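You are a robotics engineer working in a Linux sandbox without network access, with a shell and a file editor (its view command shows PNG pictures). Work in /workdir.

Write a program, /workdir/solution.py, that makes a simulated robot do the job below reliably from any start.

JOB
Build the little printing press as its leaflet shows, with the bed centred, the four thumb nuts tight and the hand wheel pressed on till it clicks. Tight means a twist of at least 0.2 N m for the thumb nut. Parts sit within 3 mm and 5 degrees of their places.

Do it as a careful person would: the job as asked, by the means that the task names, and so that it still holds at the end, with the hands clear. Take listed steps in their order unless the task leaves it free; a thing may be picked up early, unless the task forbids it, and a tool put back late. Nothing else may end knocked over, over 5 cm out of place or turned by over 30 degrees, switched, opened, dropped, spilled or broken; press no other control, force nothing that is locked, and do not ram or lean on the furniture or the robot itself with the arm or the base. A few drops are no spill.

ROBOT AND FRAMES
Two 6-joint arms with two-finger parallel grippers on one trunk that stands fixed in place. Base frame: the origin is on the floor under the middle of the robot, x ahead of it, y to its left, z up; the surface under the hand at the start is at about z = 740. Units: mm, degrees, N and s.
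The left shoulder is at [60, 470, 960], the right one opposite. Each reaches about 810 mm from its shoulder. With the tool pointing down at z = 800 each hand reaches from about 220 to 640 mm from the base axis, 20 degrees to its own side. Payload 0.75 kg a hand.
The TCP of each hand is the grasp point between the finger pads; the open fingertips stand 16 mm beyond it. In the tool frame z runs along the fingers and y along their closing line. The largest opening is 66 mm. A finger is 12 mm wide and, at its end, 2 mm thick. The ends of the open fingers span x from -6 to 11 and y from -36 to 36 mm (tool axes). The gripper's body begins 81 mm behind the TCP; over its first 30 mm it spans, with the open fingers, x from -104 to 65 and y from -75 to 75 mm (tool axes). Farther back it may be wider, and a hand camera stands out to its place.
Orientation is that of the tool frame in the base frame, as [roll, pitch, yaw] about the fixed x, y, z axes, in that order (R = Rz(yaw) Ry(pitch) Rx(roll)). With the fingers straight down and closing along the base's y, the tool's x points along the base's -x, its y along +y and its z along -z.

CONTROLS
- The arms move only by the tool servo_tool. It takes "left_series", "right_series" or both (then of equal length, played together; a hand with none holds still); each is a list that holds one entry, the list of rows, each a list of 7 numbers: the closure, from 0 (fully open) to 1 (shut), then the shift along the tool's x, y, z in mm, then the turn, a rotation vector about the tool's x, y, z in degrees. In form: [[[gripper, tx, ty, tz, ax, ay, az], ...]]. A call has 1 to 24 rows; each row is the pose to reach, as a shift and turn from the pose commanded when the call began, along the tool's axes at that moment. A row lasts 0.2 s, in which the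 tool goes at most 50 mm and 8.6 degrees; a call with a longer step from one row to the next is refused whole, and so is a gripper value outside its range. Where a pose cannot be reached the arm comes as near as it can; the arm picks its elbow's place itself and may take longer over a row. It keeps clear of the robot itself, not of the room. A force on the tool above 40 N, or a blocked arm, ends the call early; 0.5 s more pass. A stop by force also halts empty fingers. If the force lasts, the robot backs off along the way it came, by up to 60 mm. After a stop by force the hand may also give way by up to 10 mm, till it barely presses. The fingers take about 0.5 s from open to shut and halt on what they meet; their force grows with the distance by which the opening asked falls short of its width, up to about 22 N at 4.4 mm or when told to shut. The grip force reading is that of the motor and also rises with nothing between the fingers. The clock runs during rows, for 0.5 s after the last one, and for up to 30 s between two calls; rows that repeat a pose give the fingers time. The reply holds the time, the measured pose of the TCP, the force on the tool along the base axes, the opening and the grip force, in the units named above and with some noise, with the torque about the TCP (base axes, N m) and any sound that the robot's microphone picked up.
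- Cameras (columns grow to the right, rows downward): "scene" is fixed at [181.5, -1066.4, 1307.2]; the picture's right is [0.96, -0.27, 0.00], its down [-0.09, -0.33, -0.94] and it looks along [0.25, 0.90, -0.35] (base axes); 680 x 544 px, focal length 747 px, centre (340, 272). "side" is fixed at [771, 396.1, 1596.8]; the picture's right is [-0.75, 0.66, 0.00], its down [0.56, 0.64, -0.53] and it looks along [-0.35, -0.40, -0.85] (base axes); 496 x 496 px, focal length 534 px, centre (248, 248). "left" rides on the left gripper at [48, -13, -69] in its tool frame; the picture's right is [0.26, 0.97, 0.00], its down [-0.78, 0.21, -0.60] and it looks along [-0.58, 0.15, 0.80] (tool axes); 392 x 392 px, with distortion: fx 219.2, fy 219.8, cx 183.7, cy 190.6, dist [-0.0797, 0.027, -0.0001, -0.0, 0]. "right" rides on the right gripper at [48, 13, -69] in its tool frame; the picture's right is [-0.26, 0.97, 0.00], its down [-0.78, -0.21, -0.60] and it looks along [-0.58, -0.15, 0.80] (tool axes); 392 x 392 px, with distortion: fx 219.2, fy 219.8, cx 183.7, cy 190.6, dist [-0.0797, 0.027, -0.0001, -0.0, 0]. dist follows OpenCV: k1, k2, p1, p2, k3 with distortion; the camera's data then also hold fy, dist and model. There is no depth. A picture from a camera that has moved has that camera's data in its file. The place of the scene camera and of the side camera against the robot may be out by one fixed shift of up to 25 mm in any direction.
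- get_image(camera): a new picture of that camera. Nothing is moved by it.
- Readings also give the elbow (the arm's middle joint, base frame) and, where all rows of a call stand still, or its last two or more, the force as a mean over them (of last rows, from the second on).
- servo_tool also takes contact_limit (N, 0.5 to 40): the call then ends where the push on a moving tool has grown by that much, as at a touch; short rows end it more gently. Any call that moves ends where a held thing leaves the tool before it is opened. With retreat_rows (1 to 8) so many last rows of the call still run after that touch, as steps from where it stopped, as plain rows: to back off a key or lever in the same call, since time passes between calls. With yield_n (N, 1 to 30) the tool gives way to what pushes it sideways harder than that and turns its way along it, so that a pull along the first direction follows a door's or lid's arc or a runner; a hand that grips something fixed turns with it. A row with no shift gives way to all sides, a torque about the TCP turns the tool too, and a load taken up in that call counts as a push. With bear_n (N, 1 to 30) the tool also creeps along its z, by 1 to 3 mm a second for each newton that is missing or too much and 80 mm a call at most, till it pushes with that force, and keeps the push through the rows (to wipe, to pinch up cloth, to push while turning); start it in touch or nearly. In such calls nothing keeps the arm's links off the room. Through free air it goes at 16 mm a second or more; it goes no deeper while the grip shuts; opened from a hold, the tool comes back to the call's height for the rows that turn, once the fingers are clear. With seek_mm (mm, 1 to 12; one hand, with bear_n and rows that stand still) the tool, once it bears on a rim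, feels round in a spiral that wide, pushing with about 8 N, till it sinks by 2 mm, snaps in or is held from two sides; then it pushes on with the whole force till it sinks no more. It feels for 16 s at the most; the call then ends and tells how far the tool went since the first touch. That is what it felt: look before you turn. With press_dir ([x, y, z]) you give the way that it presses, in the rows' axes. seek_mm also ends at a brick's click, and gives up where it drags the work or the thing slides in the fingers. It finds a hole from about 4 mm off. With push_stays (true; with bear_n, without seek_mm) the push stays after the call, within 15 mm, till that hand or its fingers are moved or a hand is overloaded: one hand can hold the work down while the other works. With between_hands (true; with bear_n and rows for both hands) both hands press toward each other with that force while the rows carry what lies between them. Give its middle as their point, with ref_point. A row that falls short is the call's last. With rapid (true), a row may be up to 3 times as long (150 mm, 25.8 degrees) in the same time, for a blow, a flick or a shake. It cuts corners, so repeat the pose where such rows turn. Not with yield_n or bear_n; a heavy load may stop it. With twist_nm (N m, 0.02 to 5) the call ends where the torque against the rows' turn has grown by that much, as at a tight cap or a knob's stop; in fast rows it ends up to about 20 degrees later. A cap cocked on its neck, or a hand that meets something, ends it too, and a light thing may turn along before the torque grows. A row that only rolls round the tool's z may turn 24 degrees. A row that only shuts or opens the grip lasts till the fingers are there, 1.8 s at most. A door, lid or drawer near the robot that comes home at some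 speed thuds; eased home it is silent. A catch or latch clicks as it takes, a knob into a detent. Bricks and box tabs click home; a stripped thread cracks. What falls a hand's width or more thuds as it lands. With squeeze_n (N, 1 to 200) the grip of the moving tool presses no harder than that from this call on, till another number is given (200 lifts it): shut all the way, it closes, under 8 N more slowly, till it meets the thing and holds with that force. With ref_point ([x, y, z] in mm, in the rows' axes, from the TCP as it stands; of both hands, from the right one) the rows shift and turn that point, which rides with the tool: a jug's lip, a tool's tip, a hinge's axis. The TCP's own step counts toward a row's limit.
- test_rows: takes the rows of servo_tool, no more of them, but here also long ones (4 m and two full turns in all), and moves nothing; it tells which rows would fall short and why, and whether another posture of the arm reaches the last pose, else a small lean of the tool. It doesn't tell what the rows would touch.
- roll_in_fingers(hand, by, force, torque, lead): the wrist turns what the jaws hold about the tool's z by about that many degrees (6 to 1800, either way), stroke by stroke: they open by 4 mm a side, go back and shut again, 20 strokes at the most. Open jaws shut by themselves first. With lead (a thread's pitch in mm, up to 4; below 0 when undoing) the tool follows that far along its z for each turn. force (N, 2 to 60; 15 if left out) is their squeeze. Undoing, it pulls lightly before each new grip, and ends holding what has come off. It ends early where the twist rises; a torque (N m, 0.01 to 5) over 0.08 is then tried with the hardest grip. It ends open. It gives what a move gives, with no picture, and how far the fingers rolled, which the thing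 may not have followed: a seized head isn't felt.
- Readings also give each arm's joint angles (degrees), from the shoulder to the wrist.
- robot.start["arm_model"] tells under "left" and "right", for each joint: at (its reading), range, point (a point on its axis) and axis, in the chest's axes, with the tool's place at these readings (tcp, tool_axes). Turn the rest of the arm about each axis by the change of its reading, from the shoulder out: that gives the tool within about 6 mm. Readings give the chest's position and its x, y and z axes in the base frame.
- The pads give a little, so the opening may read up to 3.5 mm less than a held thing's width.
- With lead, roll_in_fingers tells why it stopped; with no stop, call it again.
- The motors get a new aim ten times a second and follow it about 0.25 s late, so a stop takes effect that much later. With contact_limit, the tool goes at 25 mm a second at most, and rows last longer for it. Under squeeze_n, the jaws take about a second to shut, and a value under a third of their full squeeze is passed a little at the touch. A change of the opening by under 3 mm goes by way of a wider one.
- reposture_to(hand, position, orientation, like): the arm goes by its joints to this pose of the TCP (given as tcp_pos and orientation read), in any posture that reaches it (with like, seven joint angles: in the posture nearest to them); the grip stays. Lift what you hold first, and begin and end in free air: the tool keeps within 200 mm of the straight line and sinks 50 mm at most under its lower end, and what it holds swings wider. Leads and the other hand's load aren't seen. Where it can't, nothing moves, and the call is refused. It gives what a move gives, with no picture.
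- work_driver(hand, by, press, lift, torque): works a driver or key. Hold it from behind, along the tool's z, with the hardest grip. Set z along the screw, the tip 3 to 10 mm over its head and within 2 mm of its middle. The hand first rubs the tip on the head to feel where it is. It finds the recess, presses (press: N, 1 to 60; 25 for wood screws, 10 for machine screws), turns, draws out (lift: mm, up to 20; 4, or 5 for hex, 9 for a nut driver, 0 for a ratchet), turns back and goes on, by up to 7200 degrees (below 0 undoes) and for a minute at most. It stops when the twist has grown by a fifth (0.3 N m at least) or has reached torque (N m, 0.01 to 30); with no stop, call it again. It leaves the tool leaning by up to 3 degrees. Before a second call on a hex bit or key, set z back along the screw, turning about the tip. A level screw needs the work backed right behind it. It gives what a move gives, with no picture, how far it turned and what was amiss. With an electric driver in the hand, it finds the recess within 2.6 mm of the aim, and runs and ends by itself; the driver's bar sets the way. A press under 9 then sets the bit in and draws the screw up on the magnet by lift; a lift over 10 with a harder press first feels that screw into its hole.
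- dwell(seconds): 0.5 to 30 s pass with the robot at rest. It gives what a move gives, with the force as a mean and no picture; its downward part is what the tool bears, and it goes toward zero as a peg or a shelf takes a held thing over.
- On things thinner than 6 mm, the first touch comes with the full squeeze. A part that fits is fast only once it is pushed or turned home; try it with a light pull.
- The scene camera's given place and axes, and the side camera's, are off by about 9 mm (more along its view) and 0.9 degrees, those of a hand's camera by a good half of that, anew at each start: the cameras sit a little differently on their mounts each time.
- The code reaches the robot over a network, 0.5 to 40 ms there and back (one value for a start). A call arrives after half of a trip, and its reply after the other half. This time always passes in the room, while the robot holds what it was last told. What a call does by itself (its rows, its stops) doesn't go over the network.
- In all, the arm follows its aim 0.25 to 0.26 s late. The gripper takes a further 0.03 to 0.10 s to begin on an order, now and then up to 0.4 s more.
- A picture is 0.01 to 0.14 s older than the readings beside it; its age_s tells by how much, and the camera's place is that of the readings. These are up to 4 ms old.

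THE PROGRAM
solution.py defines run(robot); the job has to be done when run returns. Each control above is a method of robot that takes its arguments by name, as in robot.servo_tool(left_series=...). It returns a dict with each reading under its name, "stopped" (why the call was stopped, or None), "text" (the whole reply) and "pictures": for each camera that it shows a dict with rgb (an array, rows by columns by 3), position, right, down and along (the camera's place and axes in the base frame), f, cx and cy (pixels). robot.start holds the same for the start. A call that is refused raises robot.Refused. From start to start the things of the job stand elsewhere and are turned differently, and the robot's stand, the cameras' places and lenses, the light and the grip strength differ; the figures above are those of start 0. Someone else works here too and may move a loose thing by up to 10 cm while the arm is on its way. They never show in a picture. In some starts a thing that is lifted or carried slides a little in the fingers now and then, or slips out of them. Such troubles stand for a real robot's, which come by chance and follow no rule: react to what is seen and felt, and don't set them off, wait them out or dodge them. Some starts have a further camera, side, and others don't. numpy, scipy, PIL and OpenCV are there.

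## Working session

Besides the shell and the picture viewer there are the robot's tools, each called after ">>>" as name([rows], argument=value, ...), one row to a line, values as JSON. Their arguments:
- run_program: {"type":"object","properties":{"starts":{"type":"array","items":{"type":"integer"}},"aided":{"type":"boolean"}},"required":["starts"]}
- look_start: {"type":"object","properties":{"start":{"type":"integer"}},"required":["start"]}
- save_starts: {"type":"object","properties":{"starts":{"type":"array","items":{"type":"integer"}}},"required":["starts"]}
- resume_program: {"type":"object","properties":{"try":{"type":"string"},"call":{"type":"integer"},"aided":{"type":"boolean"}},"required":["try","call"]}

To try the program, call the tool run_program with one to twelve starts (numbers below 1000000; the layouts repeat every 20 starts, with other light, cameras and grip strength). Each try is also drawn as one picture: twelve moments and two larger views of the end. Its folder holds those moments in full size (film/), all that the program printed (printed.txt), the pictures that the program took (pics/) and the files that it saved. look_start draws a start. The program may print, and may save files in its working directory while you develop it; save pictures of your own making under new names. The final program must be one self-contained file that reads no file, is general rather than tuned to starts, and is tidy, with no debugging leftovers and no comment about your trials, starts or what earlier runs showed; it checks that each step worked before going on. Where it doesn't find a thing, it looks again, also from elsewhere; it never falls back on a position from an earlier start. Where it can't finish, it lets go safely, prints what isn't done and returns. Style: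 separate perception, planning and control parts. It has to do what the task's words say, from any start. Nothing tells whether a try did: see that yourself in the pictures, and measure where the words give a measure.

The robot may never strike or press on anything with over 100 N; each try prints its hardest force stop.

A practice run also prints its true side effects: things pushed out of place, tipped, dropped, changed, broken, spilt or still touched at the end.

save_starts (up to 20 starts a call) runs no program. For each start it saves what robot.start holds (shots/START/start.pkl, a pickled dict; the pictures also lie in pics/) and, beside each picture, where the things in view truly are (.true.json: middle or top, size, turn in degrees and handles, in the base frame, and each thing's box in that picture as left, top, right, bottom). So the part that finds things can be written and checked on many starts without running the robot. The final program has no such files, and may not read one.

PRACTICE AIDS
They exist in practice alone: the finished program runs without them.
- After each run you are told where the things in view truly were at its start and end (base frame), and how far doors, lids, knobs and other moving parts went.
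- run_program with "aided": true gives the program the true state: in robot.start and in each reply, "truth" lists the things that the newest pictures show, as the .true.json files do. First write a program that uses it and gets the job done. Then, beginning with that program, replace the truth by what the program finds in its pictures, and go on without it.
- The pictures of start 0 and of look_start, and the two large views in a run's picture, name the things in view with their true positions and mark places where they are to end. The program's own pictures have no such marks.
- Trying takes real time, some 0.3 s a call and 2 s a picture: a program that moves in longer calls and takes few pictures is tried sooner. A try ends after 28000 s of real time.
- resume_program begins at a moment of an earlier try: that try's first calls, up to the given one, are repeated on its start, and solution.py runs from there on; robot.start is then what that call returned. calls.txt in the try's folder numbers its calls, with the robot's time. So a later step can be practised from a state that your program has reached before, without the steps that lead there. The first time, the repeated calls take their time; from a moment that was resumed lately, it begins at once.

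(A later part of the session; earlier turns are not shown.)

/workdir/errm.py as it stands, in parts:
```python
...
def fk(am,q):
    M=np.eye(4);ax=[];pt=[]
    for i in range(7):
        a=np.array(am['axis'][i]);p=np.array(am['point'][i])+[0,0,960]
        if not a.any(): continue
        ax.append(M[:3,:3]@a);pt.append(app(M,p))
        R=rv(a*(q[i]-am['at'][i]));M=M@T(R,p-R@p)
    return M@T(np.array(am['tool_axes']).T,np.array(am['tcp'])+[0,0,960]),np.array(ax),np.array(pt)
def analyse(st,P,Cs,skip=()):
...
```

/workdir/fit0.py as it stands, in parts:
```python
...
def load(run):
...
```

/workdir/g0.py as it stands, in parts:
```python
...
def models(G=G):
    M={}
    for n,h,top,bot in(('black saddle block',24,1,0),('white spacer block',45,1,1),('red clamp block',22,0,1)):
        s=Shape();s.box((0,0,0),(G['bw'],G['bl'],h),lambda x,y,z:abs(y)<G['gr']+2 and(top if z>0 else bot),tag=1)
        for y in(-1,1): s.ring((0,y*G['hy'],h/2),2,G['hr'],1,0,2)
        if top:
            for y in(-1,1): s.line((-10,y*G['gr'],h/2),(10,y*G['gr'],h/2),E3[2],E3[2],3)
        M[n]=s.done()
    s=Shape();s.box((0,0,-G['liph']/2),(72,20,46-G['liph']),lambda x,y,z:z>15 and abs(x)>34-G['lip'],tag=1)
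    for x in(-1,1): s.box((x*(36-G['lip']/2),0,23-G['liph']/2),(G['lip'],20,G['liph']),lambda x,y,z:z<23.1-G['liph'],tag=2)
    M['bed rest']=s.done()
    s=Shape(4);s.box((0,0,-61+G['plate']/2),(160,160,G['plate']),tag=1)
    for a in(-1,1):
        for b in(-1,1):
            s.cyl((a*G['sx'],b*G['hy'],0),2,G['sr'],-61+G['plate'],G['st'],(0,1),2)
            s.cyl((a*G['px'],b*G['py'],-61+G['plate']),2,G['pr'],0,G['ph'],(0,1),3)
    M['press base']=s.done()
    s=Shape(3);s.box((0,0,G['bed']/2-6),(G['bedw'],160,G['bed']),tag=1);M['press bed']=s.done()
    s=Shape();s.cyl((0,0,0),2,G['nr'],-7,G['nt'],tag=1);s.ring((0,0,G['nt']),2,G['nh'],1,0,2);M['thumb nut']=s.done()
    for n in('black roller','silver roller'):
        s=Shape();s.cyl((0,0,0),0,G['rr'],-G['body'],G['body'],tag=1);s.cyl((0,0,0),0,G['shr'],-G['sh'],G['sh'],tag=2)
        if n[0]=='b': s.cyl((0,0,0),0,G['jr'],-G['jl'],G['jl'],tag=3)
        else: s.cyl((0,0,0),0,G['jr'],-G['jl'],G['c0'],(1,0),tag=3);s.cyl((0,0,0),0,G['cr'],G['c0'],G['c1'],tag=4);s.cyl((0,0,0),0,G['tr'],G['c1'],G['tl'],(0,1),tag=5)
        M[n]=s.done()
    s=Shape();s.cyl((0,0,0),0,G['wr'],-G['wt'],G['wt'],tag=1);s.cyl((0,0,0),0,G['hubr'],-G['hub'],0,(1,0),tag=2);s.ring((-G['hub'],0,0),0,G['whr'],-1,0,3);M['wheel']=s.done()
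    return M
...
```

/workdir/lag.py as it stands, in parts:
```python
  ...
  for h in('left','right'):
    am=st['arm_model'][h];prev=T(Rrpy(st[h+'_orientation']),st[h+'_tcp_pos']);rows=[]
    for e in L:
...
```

```bash
cd /workdir
mkdir -p src; cat > src/a_core.py <<'E'
"""Builds the little printing press with two arms and their hand cameras.

The file has four parts: geometry and the kit's drawings, perception (a filter that fits the drawings to
the pictures and calibrates the arms as it goes), planning (reach, clearance, free places) and control
(moves, grasps and the leaflet's steps). Lengths are in mm, angles in degrees, poses are 4 x 4 matrices.
"""
import itertools

import cv2
import numpy as np
from scipy.spatial import ConvexHull
from scipy.spatial.transform import Rotation

HANDS = ("left", "right")
TABLE = 740.0
RAD = np.pi / 180
AXES = np.eye(3)
X, Y, Z = AXES


class Trouble(Exception):
    """A step did not work out."""


# ======================================================================================================
# Geometry
# ======================================================================================================

def rot(vector):
    return cv2.Rodrigues(np.asarray(vector, float) * RAD)[0]


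def rotvec(matrix):
    return Rotation.from_matrix(matrix[:3, :3]).as_rotvec(degrees=True)


def pose(position=(0, 0, 0), axes=AXES):
    result = np.eye(4)
    result[:3, :3], result[:3, 3] = axes, position
    return result


def inverse(frame):
    return pose(-frame[:3, :3].T @ frame[:3, 3], frame[:3, :3].T)


def apply(frame, points):
    return np.asarray(points, float) @ frame[:3, :3].T + frame[:3, 3]


def nudged(frame, step):
    """The frame shifted and turned by a six-vector along its own axes."""
    return frame @ pose(step[:3], rot(step[3:]))


def offset(start, end):
    """The six-vector that nudges start onto end."""
    between = inverse(start) @ end
    return np.r_[between[:3, 3], rotvec(between)]


def shifted(frame, shift):
    return pose(frame[:3, 3] + shift, frame[:3, :3])


def carried(inner):
    """Maps a small nudge of a frame to the nudge of a frame that rides in it at the pose inner."""
    back = inner[:3, :3].T
    result = np.zeros((6, 6))
    result[:3, :3] = result[3:, 3:] = back
    result[:3, 3:] = back @ np.cross(AXES, inner[:3, 3]).T * RAD
    return result


def unit(vectors):
    return vectors / (np.linalg.norm(vectors, axis=-1, keepdims=True) + 1e-12)


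def heading(vector):
    return np.degrees(np.arctan2(vector[1], vector[0]))


def wrapped(angle, period=360):
    return (angle + period / 2) % period - period / 2


class Solid:
    """A convex body, kept as its corners and its face planes."""

    def __init__(self, corners):
        self.corners = np.array(corners, float)
        self.planes = np.unique(ConvexHull(self.corners).equations.round(6), axis=0)

    def distance(self, points):
        return (points @ self.planes[:, :3].T + self.planes[:, 3]).max(-1)

    def blocks(self, eye, points, margin):
        """Whether the body, grown by margin, stands between the eye and each point."""
        height = self.planes[:, :3] @ eye + self.planes[:, 3] - margin
        slope = (points - eye) @ self.planes[:, :3].T
        slope[np.abs(slope) < 1e-9] = 1e-9
        reach = -height / slope
        return np.where(slope < 0, reach, 0).max(1).clip(0) < np.where(slope > 0, reach, 1).min(1).clip(None, 1)


def cuboid(low, high):
    return Solid(list(itertools.product(*zip(low, high))))


class Shape:
    """A drawing of a thing: its solids, its sharp edges and its round sides, sampled every few mm."""

    def __init__(self, colour, step=2.5):
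        self.colour, self.step, self.solids = colour, step, []
        self.edges = np.zeros((0, 13))     # point, tangent, the two faces' normals, trust
        self.sides = np.zeros((0, 8))      # point on the axis, axis, radius, trust

    def line(self, start, end, face, other, trust=1.0):
        start, end = np.array(start, float), np.array(end, float)
        length = np.linalg.norm(end - start)
        along = (end - start) / length
        margin = min(1.5, length / 2)
        rows = [[*(start + s * along), *along, *face, *other, trust]
                for s in np.linspace(margin, length - margin, max(1, int(length / self.step)))]
        self.edges = np.vstack([self.edges, rows])

    def box(self, low, high, without=None):
        middle, half, first = np.add(low, high) / 2, np.subtract(high, low) / 2, len(self.edges)
        for i, a, b in itertools.product(range(3), (-1, 1), (-1, 1)):
            along, face, other = AXES[i], a * AXES[i - 1], b * AXES[i - 2]
            centre = middle + (face + other) * half
            self.line(centre - along * half, centre + along * half, face, other, 0.4 if (face + other)[2] < 0 else 1)
        if without:
            self.edges = self.edges[[i < first or not without(*e[:3]) for i, e in enumerate(self.edges)]]
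        self.solids.append(cuboid(low, high))
        return self

    def ring(self, centre, axis, radius, face, rim, trust=1.0):
        """A circle on a face: the rim of a cylinder, or the mouth of a hole."""
        count = max(14, int(8 * radius / self.step))
        spokes = self.spokes(axis, count)
        normal = np.tile(face * AXES[axis], (count, 1))
        self.edges = np.vstack([self.edges, np.c_[centre + radius * spokes, np.cross(AXES[axis], spokes), normal,
                                                  spokes if rim else normal, np.full(count, trust)]])
        return self

    def cylinder(self, centre, axis, radius, low, high, trust=1.0, rims=(1, 1)):
        centre, along = np.array(centre, float), AXES[axis]
        for share, level, face in zip(rims, (low, high), (-1, 1)):
            if share:
                self.ring(centre + level * along, axis, radius, face, True, trust * share)
        levels = np.linspace(low + 1.5, high - 1.5, max(1, int((high - low) / self.step)))
        self.sides = np.vstack([self.sides, [[*(centre + s * along), *along, radius, trust] for s in levels]])
        self.solids.append(Solid([centre + s * along + radius * u for s in (low, high) for u in self.spokes(axis, 16)]))
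        return self

    @staticmethod
    def spokes(axis, count):
        angles = np.linspace(0, 2 * np.pi, count, endpoint=False)[:, None]
        return np.cos(angles) * AXES[axis - 2] + np.sin(angles) * AXES[axis - 1]

    def corners(self):
        return np.vstack([solid.corners for solid in self.solids])

    def skeleton(self):
        """Points spread over the surface, for clearance checks."""
        rounds = [self.sides[:, :3] + self.sides[:, 6:7] * np.cross(self.sides[:, 3:6], s * u)
                  for u in AXES for s in (-1, 1)]
        return np.vstack([self.edges[:, :3], self.corners(), *rounds])

    def outline(self, eye):
        """Rows of point, tangent, outward direction, trust and an on-silhouette flag, as seen from the eye."""
        e = self.edges
        view = unit(eye - e[:, :3])
        first, second = (e[:, 6:9] * view).sum(1), (e[:, 9:12] * view).sum(1)
        rows = [np.c_[e[:, :6], e[:, 6:9] + e[:, 9:12], e[:, 12], np.minimum(first, second) < 0.02]
                [np.maximum(first, second) > 0.08]]
        centre, axis, radius = self.sides[:, :3], self.sides[:, 3:6], self.sides[:, 6:7]
        view = eye - centre
        view -= axis * (view * axis).sum(1, keepdims=True)
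        lean = np.minimum(radius / (np.linalg.norm(view, axis=1, keepdims=True) + 1e-9), 0.99)
        for sign in (-1, 1):
            normal = lean * unit(view) + sign * np.sqrt(1 - lean ** 2) * np.cross(axis, unit(view))
            rows.append(np.c_[centre + radius * normal, axis, normal, self.sides[:, 7], np.ones(len(centre))])
        return np.vstack(rows)


# ======================================================================================================
# The kit, as drawn in its leaflet, and the gripper
# ======================================================================================================

PLATE, STUD_TOP, STUD_X, STUD_Y, REST_Y = 12.0, 122.0, 60.0, 28.0, 58.0
STUDS = [(sx * STUD_X, sy * STUD_Y) for sx in (-1, 1) for sy in (-1, 1)]
AXLE_END, AXLE_COLLAR, HUB_FACE = 112.0, 98.0, 12.0


def draw_block(colour, height, groove_up, groove_down):
    top = height / 2
    shape = Shape(colour).box((-9.9, -39.9, -top), (9.9, 39.9, top),
                              lambda x, y, z: abs(y) < 7.5 and (groove_up if z > 0 else groove_down))
    for side in (-1, 1):
        shape.ring((0, side * STUD_Y, top), 2, 4.4, 1, False).ring((0, side * STUD_Y, -top), 2, 4.4, -1, False)
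        if groove_up:
            shape.line((-10, side * 5.6, top), (10, side * 5.6, top), Z, Z, 0.4)
    return shape


def draw_rest():
    shape = Shape("grey").box((-9.9, -35.9, -23), (9.9, 35.9, 17), lambda x, y, z: z > 15 and abs(y) > 30)
    for low, high in ((-35.9, -32), (32, 35.9)):
        shape.box((-9.9, low, 17), (9.9, high, 23), lambda x, y, z: z < 17.1)
    return shape


def draw_base():
    shape = Shape("green", 4).box((-80, -80, 0), (80, 80, PLATE))
    for x, y in STUDS:
        shape.cylinder((x, y, 0), 2, 3.95, PLATE, STUD_TOP - 1, 0.3, (0, 0))
    return shape


def draw_roller(colour, trust, long_end):
    shape = Shape(colour).cylinder((0, 0, 0), 1, 15.9, -29.8, 29.8, trust)
    shape.cylinder((0, 0, 0), 1, 9, -46.3, 46.3, 0.2).cylinder((0, 0, 0), 1, 5, -70.5, 70.5, 0.15, (1, not long_end))
    if long_end:
        shape.cylinder((0, 0, 0), 1, 6, 73, AXLE_COLLAR, 0.15)
        shape.cylinder((0, 0, 0), 1, 4.5, AXLE_COLLAR, AXLE_END - 0.5, 0.15, (0, 1))
    return shape


def draw_wheel():
    shape = Shape("yellow").cylinder((0, 0, 0), 1, 27.1, -6, 6, 0.5)
    return shape.cylinder((0, 0, 0), 1, 10, -HUB_FACE, -6, 1, (1, 0)).ring((0, -HUB_FACE, 0), 1, 4.5, -1, False)


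# Every loose part has its origin in its middle, z up and y along its length or axle.
SHAPES = {
    "base": draw_base(),
    "saddle": draw_block("black", 24, True, False),
    "spacer": draw_block("white", 45, True, True),
    "clamp": draw_block("red", 22, False, True),
    "rest": draw_rest(),
    "bed": Shape("cream", 3).box((-29, -80, -5.6), (29, 80, 5.6)),
    "nut": Shape("yellow").cylinder((0, 0, 0), 2, 13.05, -7.25, 7.25, 1, (0.3, 1)).ring((0, 0, 7.25), 2, 3.9, 1, False),
    "black roller": draw_roller("black", 1, False),
    "silver roller": draw_roller(None, 0.5, True),
    "wheel": draw_wheel(),
}
COUNTS = {"base": 1, "saddle": 2, "spacer": 2, "clamp": 2, "rest": 2, "bed": 1, "nut": 4,
          "black roller": 1, "silver roller": 1, "wheel": 1}
STANDING = {"base": 0, "saddle": 12, "spacer": 22.5, "clamp": 11, "rest": 23, "bed": 5.6, "nut": 7.25,
            "black roller": 21.3, "silver roller": 21.3, "wheel": 33}

TIP = np.array([3.0, 0.0, 16.0])        # middle of the fingertips' ends, in the tool frame
OPENING = 66.0


def finger_solids(width):
    blade = [(x, y, z) for z, xs, ys in ((16, (-1.9, 8), (0, 1.8)), (-25, (-16.7, 16.2), (4.1, 19.7)),
                                         (-48, (-25, 21), (6.4, 25))) for x in xs for y in ys]
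    knuckle = [(x, y, z) for z, xs in ((-40, (-23, 19)), (-52, (-28, 29)), (-64, (-28, 29)), (-85, (-24, 26)))
               for x in xs for y in (6, 25)]
    return [Solid((np.array(piece) + width / 2 * Y) * (1, side, 1)) for piece in (blade, knuckle) for side in (-1, 1)]


def finger_outline(width):
    """Points on the fingers' silhouettes, their tangents, and directions that lead off the finger."""
    lines = (((7.97, 1.74, 16), (16.2, 19.7, -25), (1, 0, 0), np.linspace(0.08, 0.95, 14)),
             ((7.97, 0, 16), (-1.9, 0, 16), (0, -1, 1), np.linspace(0.25, 0.75, 5)),
             ((-1.9, 0, 16), (-23.84, 6.09, -45), (-0.2, -1, 0), np.linspace(0.08, 0.95, 20)))
    rows = np.array([[*(np.add(a, s * np.subtract(b, a)) + width / 2 * Y), *unit(np.subtract(b, a)), *out, 1, 1]
                     for a, b, out, shares in lines for s in shares])
    return np.vstack([rows, rows * np.r_[np.tile((1, -1, 1), 3), 1, 1]])


class Linkage:
    """An arm's kinematics, with the errors by which the true arm differs from its readings."""

    JOINTS = [0, 1, 3, 4, 5, 6]
    OFFSETS, SAG, SHOULDER, LENGTHS, PLAY, MOUNT = (slice(0, 6), slice(6, 9), slice(9, 15), slice(15, 17),
                                                    slice(17, 23), slice(23, 29))
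    SPREAD = np.array([0.7, 0.7, 0.7, 1.5, 2.5, 2.5, 0.3, 0.3, 0.3, 3, 3, 3, 0.2, 0.2, 0, 1, 1,
                       0.04, 0.04, 0.05, 0.08, 0.08, 0.08, 5, 5, 5, 0.35, 0.35, 0.35])
    SIZE = len(SPREAD)

    def __init__(self, start, hand):
        model = start["arm_model"][hand]
        chest = pose(start["chest position"], np.array(start["chest axes"]).T)
        self.home = np.array(model["at"])[self.JOINTS]
        self.limits = np.array(model["range"])[self.JOINTS]
        self.points = apply(chest, np.array(model["point"])[self.JOINTS])
        self.axes = unit(np.array(model["axis"])[self.JOINTS]) @ chest[:3, :3].T
        self.tool = chest @ pose(model["tcp"], Rotation.from_matrix(np.array(model["tool_axes"]).T).as_matrix())
        self.shoulder = self.points[1]
        self.wrist = apply(inverse(self.tool), self.points[4])
        self.errors = np.zeros(self.SIZE)

    def links(self, angles, errors=None):
        """The tool's pose, and the joints' points and axes."""
        frame, points, axes = np.eye(4), [], []
        if errors is not None:
            frame = nudged(pose(self.shoulder), errors[self.SHOULDER]) @ pose(-self.shoulder)
        for i, (point, axis, turn) in enumerate(zip(self.points, self.axes, angles - self.home)):
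            if errors is not None and i in (2, 3):
                frame = frame @ pose(unit(point - self.points[i - 1]) * errors[self.LENGTHS][i - 2])
            points.append(frame[:3, :3] @ point + frame[:3, 3])
            axes.append(frame[:3, :3] @ axis)
            turned = rot(axis * turn)
            frame = frame @ pose(point - turned @ point, turned)
        return frame @ self.tool, np.array(points), np.array(axes)

    def true_tool(self, angles, errors=None):
        errors = self.errors if errors is None else errors
        tool, points, axes = self.links(angles)
        bent = angles + errors[self.OFFSETS] + errors[self.PLAY]
        for sag, joint, arm, usual in zip(errors[self.SAG], (1, 2, 4), (500, 350, 200), (1, 1, 0)):
            lever = (points[4] + tool[:3, 3]) / 2 - points[joint]
            bent[joint] += sag * (2 * (lever[0] * axes[joint, 1] - lever[1] * axes[joint, 0]) / arm - 2 * usual)
        return self.links(bent, errors)[0]

    def jacobian(self, angles):
        """The tool's shift and turn, in base axes, for a degree of each joint."""
        tool, points, axes = self.links(angles)
        return np.vstack([np.cross(axes, tool[:3, 3] - points).T * RAD, axes.T])

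    def solve(self, target, angles, true=True):
        """The joint readings near the given ones that bring the tool to the target, or None."""
        angles = np.array(angles, float)
        for _ in range(30):
            tool = self.true_tool(angles) if true else self.links(angles)[0]
            miss = np.r_[target[:3, 3] - tool[:3, 3], rotvec(target[:3, :3] @ tool[:3, :3].T)]
            if np.abs(miss).max() < 0.003:
                return angles
            step = np.linalg.lstsq(self.jacobian(angles), miss, rcond=1e-6)[0]
            angles += step * min(1, 25 / np.abs(step).max())
            angles[2] = max(angles[2], 14)
        return None

    def stretch(self, tool):
        """How far the wrist is from the shoulder with the tool at this pose."""
        return np.linalg.norm(apply(tool, self.wrist) - self.shoulder)

    def sensitivity(self, angles):
        """The nudge of the true tool for a unit of each error."""
        tool = self.true_tool(angles)
        result = np.zeros((6, self.SIZE))
        for i in range(self.PLAY.start):
            result[:, i] = offset(tool, self.true_tool(angles, self.errors + 0.01 * np.eye(self.SIZE)[i])) / 0.01
        result[:, self.PLAY] = result[:, self.OFFSETS]
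        return result
E
python3 -c "
exec(open('src/a_core.py').read())
import pickle,time
st=pickle.load(open('shots/0/start.pkl','rb'));k=Linkage(st,'left');t=time.time();k.sensitivity(k.home);print(time.time()-t,k.wrist);t=time.time()
print(k.solve(shifted(k.tool,[50,0,-100]),k.home),time.time()-t, k.links(k.home)[2][[1,2,4]]);k=Linkage(st,'right');print(k.links(k.home)[2][[1,2,4]])"
```

```text
0.0354304313659668 [-1.67008064e-01 -7.67105789e-03 -1.99726869e+02]
[45.33907795 17.17019668 87.86679686  0.13235962 75.89796196 45.0532571 ] 0.012158632278442383 [[ 0.7707888   0.63709075  0.        ]
 [ 0.7707888   0.63709075  0.        ]
 [ 0.77078381  0.63708662 -0.00359992]]
[[-7.84514019e-01  6.20111081e-01  0.00000000e+00]
 [-7.84514019e-01  6.20111081e-01  0.00000000e+00]
 [-7.84514015e-01  6.20111078e-01  1.00001787e-04]]
```

```bash
cd /workdir && ls -la . src && cat src/a_core.py
```

```text
.:
total 104
drwxr-xr-x  8 agent agent 4096 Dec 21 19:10 .
drwxr-xr-x 22 root  root  4096 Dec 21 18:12 ..
-rw-r--r--  1 agent agent 1753 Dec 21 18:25 boxcal.py
-rw-r--r--  1 agent agent 2829 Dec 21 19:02 bundle.py
-rw-r--r--  1 agent agent 2151 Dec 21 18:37 errm.py
-rw-r--r--  1 agent agent 2113 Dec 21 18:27 ex_lib.py
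-rw-r--r--  1 agent agent 3917 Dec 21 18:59 fing.pkl
-rw-r--r--  1 agent agent 4945 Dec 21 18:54 fing.py
-rw-r--r--  1 agent agent 2541 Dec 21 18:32 fit0.py
-rw-r--r--  1 agent agent 2114 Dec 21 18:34 fit1.py
-rw-r--r--  1 agent agent 7691 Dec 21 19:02 g0.py
-rw-r--r--  1 agent agent 1561 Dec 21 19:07 lag.py
-rw-r--r--  1 agent agent 2121 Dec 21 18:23 leaf.py
-rw-r--r--  1 agent agent 1142 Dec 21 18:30 mont.py
drwxr-xr-x  2 agent agent 4096 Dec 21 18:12 pics
drwxr-xr-x  8 agent agent 4096 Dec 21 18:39 runs
drwxr-xr-x 22 agent agent 4096 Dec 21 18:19 shots
-rw-r--r--  1 agent agent 3295 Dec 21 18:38 solution.py
drwxr-xr-x  2 agent agent 4096 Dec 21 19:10 src
drwxr-xr-x  3 agent agent 4096 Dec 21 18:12 start0
-rw-r--r--  1 agent agent  927 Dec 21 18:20 tri.py
drwxr-xr-x  2 agent agent 4096 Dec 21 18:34 v
-rw-r--r--  1 agent agent 1657 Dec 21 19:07 wheel.py

src:
total 24
drwxr-xr-x 2 agent agent  4096 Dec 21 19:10 .
drwxr-xr-x 8 agent agent  4096 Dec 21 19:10 ..
-rw-r--r-- 1 agent agent 15888 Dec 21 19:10 a_core.py
"""Builds the little printing press with two arms and their hand cameras.

The file has four parts: geometry and the kit's drawings, perception (a filter that fits the drawings to
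the pictures and calibrates the arms as it goes), planning (reach, clearance, free places) and control
(moves, grasps and the leaflet's steps). Lengths are in mm, angles in degrees, poses are 4 x 4 matrices.
"""
import itertools

import cv2
import numpy as np
from scipy.spatial import ConvexHull
from scipy.spatial.transform import Rotation

HANDS = ("left", "right")
TABLE = 740.0
RAD = np.pi / 180
AXES = np.eye(3)
X, Y, Z = AXES


class Trouble(Exception):
    """A step did not work out."""


# ======================================================================================================
# Geometry
# ======================================================================================================

def rot(vector):
    return cv2.Rodrigues(np.asarray(vector, float) * RAD)[0]


def rotvec(matrix):
    return Rotation.from_matrix(matrix[:3, :3]).as_rotvec(degrees=True)


def pose(position=(0, 0, 0), axes=AXES):
    result = np.eye(4)
    result[:3, :3], result[:3, 3] = axes, position
    return result


def inverse(frame):
    return pose(-frame[:3, :3].T @ frame[:3, 3], frame[:3, :3].T)


def apply(frame, points):
    return np.asarray(points, float) @ frame[:3, :3].T + frame[:3, 3]


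def nudged(frame, step):
    """The frame shifted and turned by a six-vector along its own axes."""
    return frame @ pose(step[:3], rot(step[3:]))


def offset(start, end):
    """The six-vector that nudges start onto end."""
    between = inverse(start) @ end
    return np.r_[between[:3, 3], rotvec(between)]


def shifted(frame, shift):
    return pose(frame[:3, 3] + shift, frame[:3, :3])


def carried(inner):
    """Maps a small nudge of a frame to the nudge of a frame that rides in it at the pose inner."""
    back = inner[:3, :3].T
    result = np.zeros((6, 6))
    result[:3, :3] = result[3:, 3:] = back
    result[:3, 3:] = back @ np.cross(AXES, inner[:3, 3]).T * RAD
    return result


def unit(vectors):
    return vectors / (np.linalg.norm(vectors, axis=-1, keepdims=True) + 1e-12)


def heading(vector):
    return np.degrees(np.arctan2(vector[1], vector[0]))


def wrapped(angle, period=360):
    return (angle + period / 2) % period - period / 2


class Solid:
    """A convex body, kept as its corners and its face planes."""

    def __init__(self, corners):
        self.corners = np.array(corners, float)
        self.planes = np.unique(ConvexHull(self.corners).equations.round(6), axis=0)

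    def distance(self, points):
        return (points @ self.planes[:, :3].T + self.planes[:, 3]).max(-1)

    def blocks(self, eye, points, margin):
        """Whether the body, grown by margin, stands between the eye and each point."""
        height = self.planes[:, :3] @ eye + self.planes[:, 3] - margin
        slope = (points - eye) @ self.planes[:, :3].T
        slope[np.abs(slope) < 1e-9] = 1e-9
        reach = -height / slope
        return np.where(slope < 0, reach, 0).max(1).clip(0) < np.where(slope > 0, reach, 1).min(1).clip(None, 1)


def cuboid(low, high):
    return Solid(list(itertools.product(*zip(low, high))))


class Shape:
    """A drawing of a thing: its solids, its sharp edges and its round sides, sampled every few mm."""

    def __init__(self, colour, step=2.5):
        self.colour, self.step, self.solids = colour, step, []
        self.edges = np.zeros((0, 13))     # point, tangent, the two faces' normals, trust
        self.sides = np.zeros((0, 8))      # point on the axis, axis, radius, trust

    def line(self, start, end, face, other, trust=1.0):
        start, end = np.array(start, float), np.array(end, float)
        length = np.linalg.norm(end - start)
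        along = (end - start) / length
        margin = min(1.5, length / 2)
        rows = [[*(start + s * along), *along, *face, *other, trust]
                for s in np.linspace(margin, length - margin, max(1, int(length / self.step)))]
        self.edges = np.vstack([self.edges, rows])

    def box(self, low, high, without=None):
        middle, half, first = np.add(low, high) / 2, np.subtract(high, low) / 2, len(self.edges)
        for i, a, b in itertools.product(range(3), (-1, 1), (-1, 1)):
            along, face, other = AXES[i], a * AXES[i - 1], b * AXES[i - 2]
            centre = middle + (face + other) * half
            self.line(centre - along * half, centre + along * half, face, other, 0.4 if (face + other)[2] < 0 else 1)
        if without:
            self.edges = self.edges[[i < first or not without(*e[:3]) for i, e in enumerate(self.edges)]]
        self.solids.append(cuboid(low, high))
        return self

    def ring(self, centre, axis, radius, face, rim, trust=1.0):
        """A circle on a face: the rim of a cylinder, or the mouth of a hole."""
        count = max(14, int(8 * radius / self.step))
        spokes = self.spokes(axis, count)
        normal = np.tile(face * AXES[axis], (count, 1))
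        self.edges = np.vstack([self.edges, np.c_[centre + radius * spokes, np.cross(AXES[axis], spokes), normal,
                                                  spokes if rim else normal, np.full(count, trust)]])
        return self

    def cylinder(self, centre, axis, radius, low, high, trust=1.0, rims=(1, 1)):
        centre, along = np.array(centre, float), AXES[axis]
        for share, level, face in zip(rims, (low, high), (-1, 1)):
            if share:
                self.ring(centre + level * along, axis, radius, face, True, trust * share)
        levels = np.linspace(low + 1.5, high - 1.5, max(1, int((high - low) / self.step)))
        self.sides = np.vstack([self.sides, [[*(centre + s * along), *along, radius, trust] for s in levels]])
        self.solids.append(Solid([centre + s * along + radius * u for s in (low, high) for u in self.spokes(axis, 16)]))
        return self

    @staticmethod
    def spokes(axis, count):
        angles = np.linspace(0, 2 * np.pi, count, endpoint=False)[:, None]
        return np.cos(angles) * AXES[axis - 2] + np.sin(angles) * AXES[axis - 1]

    def corners(self):
        return np.vstack([solid.corners for solid in self.solids])

    def skeleton(self):
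        """Points spread over the surface, for clearance checks."""
        rounds = [self.sides[:, :3] + self.sides[:, 6:7] * np.cross(self.sides[:, 3:6], s * u)
                  for u in AXES for s in (-1, 1)]
        return np.vstack([self.edges[:, :3], self.corners(), *rounds])

    def outline(self, eye):
        """Rows of point, tangent, outward direction, trust and an on-silhouette flag, as seen from the eye."""
        e = self.edges
        view = unit(eye - e[:, :3])
        first, second = (e[:, 6:9] * view).sum(1), (e[:, 9:12] * view).sum(1)
        rows = [np.c_[e[:, :6], e[:, 6:9] + e[:, 9:12], e[:, 12], np.minimum(first, second) < 0.02]
                [np.maximum(first, second) > 0.08]]
        centre, axis, radius = self.sides[:, :3], self.sides[:, 3:6], self.sides[:, 6:7]
        view = eye - centre
        view -= axis * (view * axis).sum(1, keepdims=True)
        lean = np.minimum(radius / (np.linalg.norm(view, axis=1, keepdims=True) + 1e-9), 0.99)
        for sign in (-1, 1):
            normal = lean * unit(view) + sign * np.sqrt(1 - lean ** 2) * np.cross(axis, unit(view))
            rows.append(np.c_[centre + radius * normal, axis, normal, self.sides[:, 7], np.ones(len(centre))])
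        return np.vstack(rows)


# ======================================================================================================
# The kit, as drawn in its leaflet, and the gripper
# ======================================================================================================

PLATE, STUD_TOP, STUD_X, STUD_Y, REST_Y = 12.0, 122.0, 60.0, 28.0, 58.0
STUDS = [(sx * STUD_X, sy * STUD_Y) for sx in (-1, 1) for sy in (-1, 1)]
AXLE_END, AXLE_COLLAR, HUB_FACE = 112.0, 98.0, 12.0


def draw_block(colour, height, groove_up, groove_down):
    top = height / 2
    shape = Shape(colour).box((-9.9, -39.9, -top), (9.9, 39.9, top),
                              lambda x, y, z: abs(y) < 7.5 and (groove_up if z > 0 else groove_down))
    for side in (-1, 1):
        shape.ring((0, side * STUD_Y, top), 2, 4.4, 1, False).ring((0, side * STUD_Y, -top), 2, 4.4, -1, False)
        if groove_up:
            shape.line((-10, side * 5.6, top), (10, side * 5.6, top), Z, Z, 0.4)
    return shape


def draw_rest():
    shape = Shape("grey").box((-9.9, -35.9, -23), (9.9, 35.9, 17), lambda x, y, z: z > 15 and abs(y) > 30)
    for low, high in ((-35.9, -32), (32, 35.9)):
        shape.box((-9.9, low, 17), (9.9, high, 23), lambda x, y, z: z < 17.1)
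    return shape


def draw_base():
    shape = Shape("green", 4).box((-80, -80, 0), (80, 80, PLATE))
    for x, y in STUDS:
        shape.cylinder((x, y, 0), 2, 3.95, PLATE, STUD_TOP - 1, 0.3, (0, 0))
    return shape


def draw_roller(colour, trust, long_end):
    shape = Shape(colour).cylinder((0, 0, 0), 1, 15.9, -29.8, 29.8, trust)
    shape.cylinder((0, 0, 0), 1, 9, -46.3, 46.3, 0.2).cylinder((0, 0, 0), 1, 5, -70.5, 70.5, 0.15, (1, not long_end))
    if long_end:
        shape.cylinder((0, 0, 0), 1, 6, 73, AXLE_COLLAR, 0.15)
        shape.cylinder((0, 0, 0), 1, 4.5, AXLE_COLLAR, AXLE_END - 0.5, 0.15, (0, 1))
    return shape


def draw_wheel():
    shape = Shape("yellow").cylinder((0, 0, 0), 1, 27.1, -6, 6, 0.5)
    return shape.cylinder((0, 0, 0), 1, 10, -HUB_FACE, -6, 1, (1, 0)).ring((0, -HUB_FACE, 0), 1, 4.5, -1, False)


# Every loose part has its origin in its middle, z up and y along its length or axle.
SHAPES = {
    "base": draw_base(),
    "saddle": draw_block("black", 24, True, False),
    "spacer": draw_block("white", 45, True, True),
    "clamp": draw_block("red", 22, False, True),
    "rest": draw_rest(),
    "bed": Shape("cream", 3).box((-29, -80, -5.6), (29, 80, 5.6)),
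    "nut": Shape("yellow").cylinder((0, 0, 0), 2, 13.05, -7.25, 7.25, 1, (0.3, 1)).ring((0, 0, 7.25), 2, 3.9, 1, False),
    "black roller": draw_roller("black", 1, False),
    "silver roller": draw_roller(None, 0.5, True),
    "wheel": draw_wheel(),
}
COUNTS = {"base": 1, "saddle": 2, "spacer": 2, "clamp": 2, "rest": 2, "bed": 1, "nut": 4,
          "black roller": 1, "silver roller": 1, "wheel": 1}
STANDING = {"base": 0, "saddle": 12, "spacer": 22.5, "clamp": 11, "rest": 23, "bed": 5.6, "nut": 7.25,
            "black roller": 21.3, "silver roller": 21.3, "wheel": 33}

TIP = np.array([3.0, 0.0, 16.0])        # middle of the fingertips' ends, in the tool frame
OPENING = 66.0


def finger_solids(width):
    blade = [(x, y, z) for z, xs, ys in ((16, (-1.9, 8), (0, 1.8)), (-25, (-16.7, 16.2), (4.1, 19.7)),
                                         (-48, (-25, 21), (6.4, 25))) for x in xs for y in ys]
    knuckle = [(x, y, z) for z, xs in ((-40, (-23, 19)), (-52, (-28, 29)), (-64, (-28, 29)), (-85, (-24, 26)))
               for x in xs for y in (6, 25)]
    return [Solid((np.array(piece) + width / 2 * Y) * (1, side, 1)) for piece in (blade, knuckle) for side in (-1, 1)]


def finger_outline(width):
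    """Points on the fingers' silhouettes, their tangents, and directions that lead off the finger."""
    lines = (((7.97, 1.74, 16), (16.2, 19.7, -25), (1, 0, 0), np.linspace(0.08, 0.95, 14)),
             ((7.97, 0, 16), (-1.9, 0, 16), (0, -1, 1), np.linspace(0.25, 0.75, 5)),
             ((-1.9, 0, 16), (-23.84, 6.09, -45), (-0.2, -1, 0), np.linspace(0.08, 0.95, 20)))
    rows = np.array([[*(np.add(a, s * np.subtract(b, a)) + width / 2 * Y), *unit(np.subtract(b, a)), *out, 1, 1]
                     for a, b, out, shares in lines for s in shares])
    return np.vstack([rows, rows * np.r_[np.tile((1, -1, 1), 3), 1, 1]])


class Linkage:
    """An arm's kinematics, with the errors by which the true arm differs from its readings."""

    JOINTS = [0, 1, 3, 4, 5, 6]
    OFFSETS, SAG, SHOULDER, LENGTHS, PLAY, MOUNT = (slice(0, 6), slice(6, 9), slice(9, 15), slice(15, 17),
                                                    slice(17, 23), slice(23, 29))
    SPREAD = np.array([0.7, 0.7, 0.7, 1.5, 2.5, 2.5, 0.3, 0.3, 0.3, 3, 3, 3, 0.2, 0.2, 0, 1, 1,
                       0.04, 0.04, 0.05, 0.08, 0.08, 0.08, 5, 5, 5, 0.35, 0.35, 0.35])
    SIZE = len(SPREAD)

    def __init__(self, start, hand):
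        model = start["arm_model"][hand]
        chest = pose(start["chest position"], np.array(start["chest axes"]).T)
        self.home = np.array(model["at"])[self.JOINTS]
        self.limits = np.array(model["range"])[self.JOINTS]
        self.points = apply(chest, np.array(model["point"])[self.JOINTS])
        self.axes = unit(np.array(model["axis"])[self.JOINTS]) @ chest[:3, :3].T
        self.tool = chest @ pose(model["tcp"], Rotation.from_matrix(np.array(model["tool_axes"]).T).as_matrix())
        self.shoulder = self.points[1]
        self.wrist = apply(inverse(self.tool), self.points[4])
        self.errors = np.zeros(self.SIZE)

    def links(self, angles, errors=None):
        """The tool's pose, and the joints' points and axes."""
        frame, points, axes = np.eye(4), [], []
        if errors is not None:
            frame = nudged(pose(self.shoulder), errors[self.SHOULDER]) @ pose(-self.shoulder)
        for i, (point, axis, turn) in enumerate(zip(self.points, self.axes, angles - self.home)):
            if errors is not None and i in (2, 3):
                frame = frame @ pose(unit(point - self.points[i - 1]) * errors[self.LENGTHS][i - 2])
            points.append(frame[:3, :3] @ point + frame[:3, 3])
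            axes.append(frame[:3, :3] @ axis)
            turned = rot(axis * turn)
            frame = frame @ pose(point - turned @ point, turned)
        return frame @ self.tool, np.array(points), np.array(axes)

    def true_tool(self, angles, errors=None):
        errors = self.errors if errors is None else errors
        tool, points, axes = self.links(angles)
        bent = angles + errors[self.OFFSETS] + errors[self.PLAY]
        for sag, joint, arm, usual in zip(errors[self.SAG], (1, 2, 4), (500, 350, 200), (1, 1, 0)):
            lever = (points[4] + tool[:3, 3]) / 2 - points[joint]
            bent[joint] += sag * (2 * (lever[0] * axes[joint, 1] - lever[1] * axes[joint, 0]) / arm - 2 * usual)
        return self.links(bent, errors)[0]

    def jacobian(self, angles):
        """The tool's shift and turn, in base axes, for a degree of each joint."""
        tool, points, axes = self.links(angles)
        return np.vstack([np.cross(axes, tool[:3, 3] - points).T * RAD, axes.T])

    def solve(self, target, angles, true=True):
        """The joint readings near the given ones that bring the tool to the target, or None."""
        angles = np.array(angles, float)
        for _ in range(30):
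            tool = self.true_tool(angles) if true else self.links(angles)[0]
            miss = np.r_[target[:3, 3] - tool[:3, 3], rotvec(target[:3, :3] @ tool[:3, :3].T)]
            if np.abs(miss).max() < 0.003:
                return angles
            step = np.linalg.lstsq(self.jacobian(angles), miss, rcond=1e-6)[0]
            angles += step * min(1, 25 / np.abs(step).max())
            angles[2] = max(angles[2], 14)
        return None

    def stretch(self, tool):
        """How far the wrist is from the shoulder with the tool at this pose."""
        return np.linalg.norm(apply(tool, self.wrist) - self.shoulder)

    def sensitivity(self, angles):
        """The nudge of the true tool for a unit of each error."""
        tool = self.true_tool(angles)
        result = np.zeros((6, self.SIZE))
        for i in range(self.PLAY.start):
            result[:, i] = offset(tool, self.true_tool(angles, self.errors + 0.01 * np.eye(self.SIZE)[i])) / 0.01
        result[:, self.PLAY] = result[:, self.OFFSETS]
        return result
```

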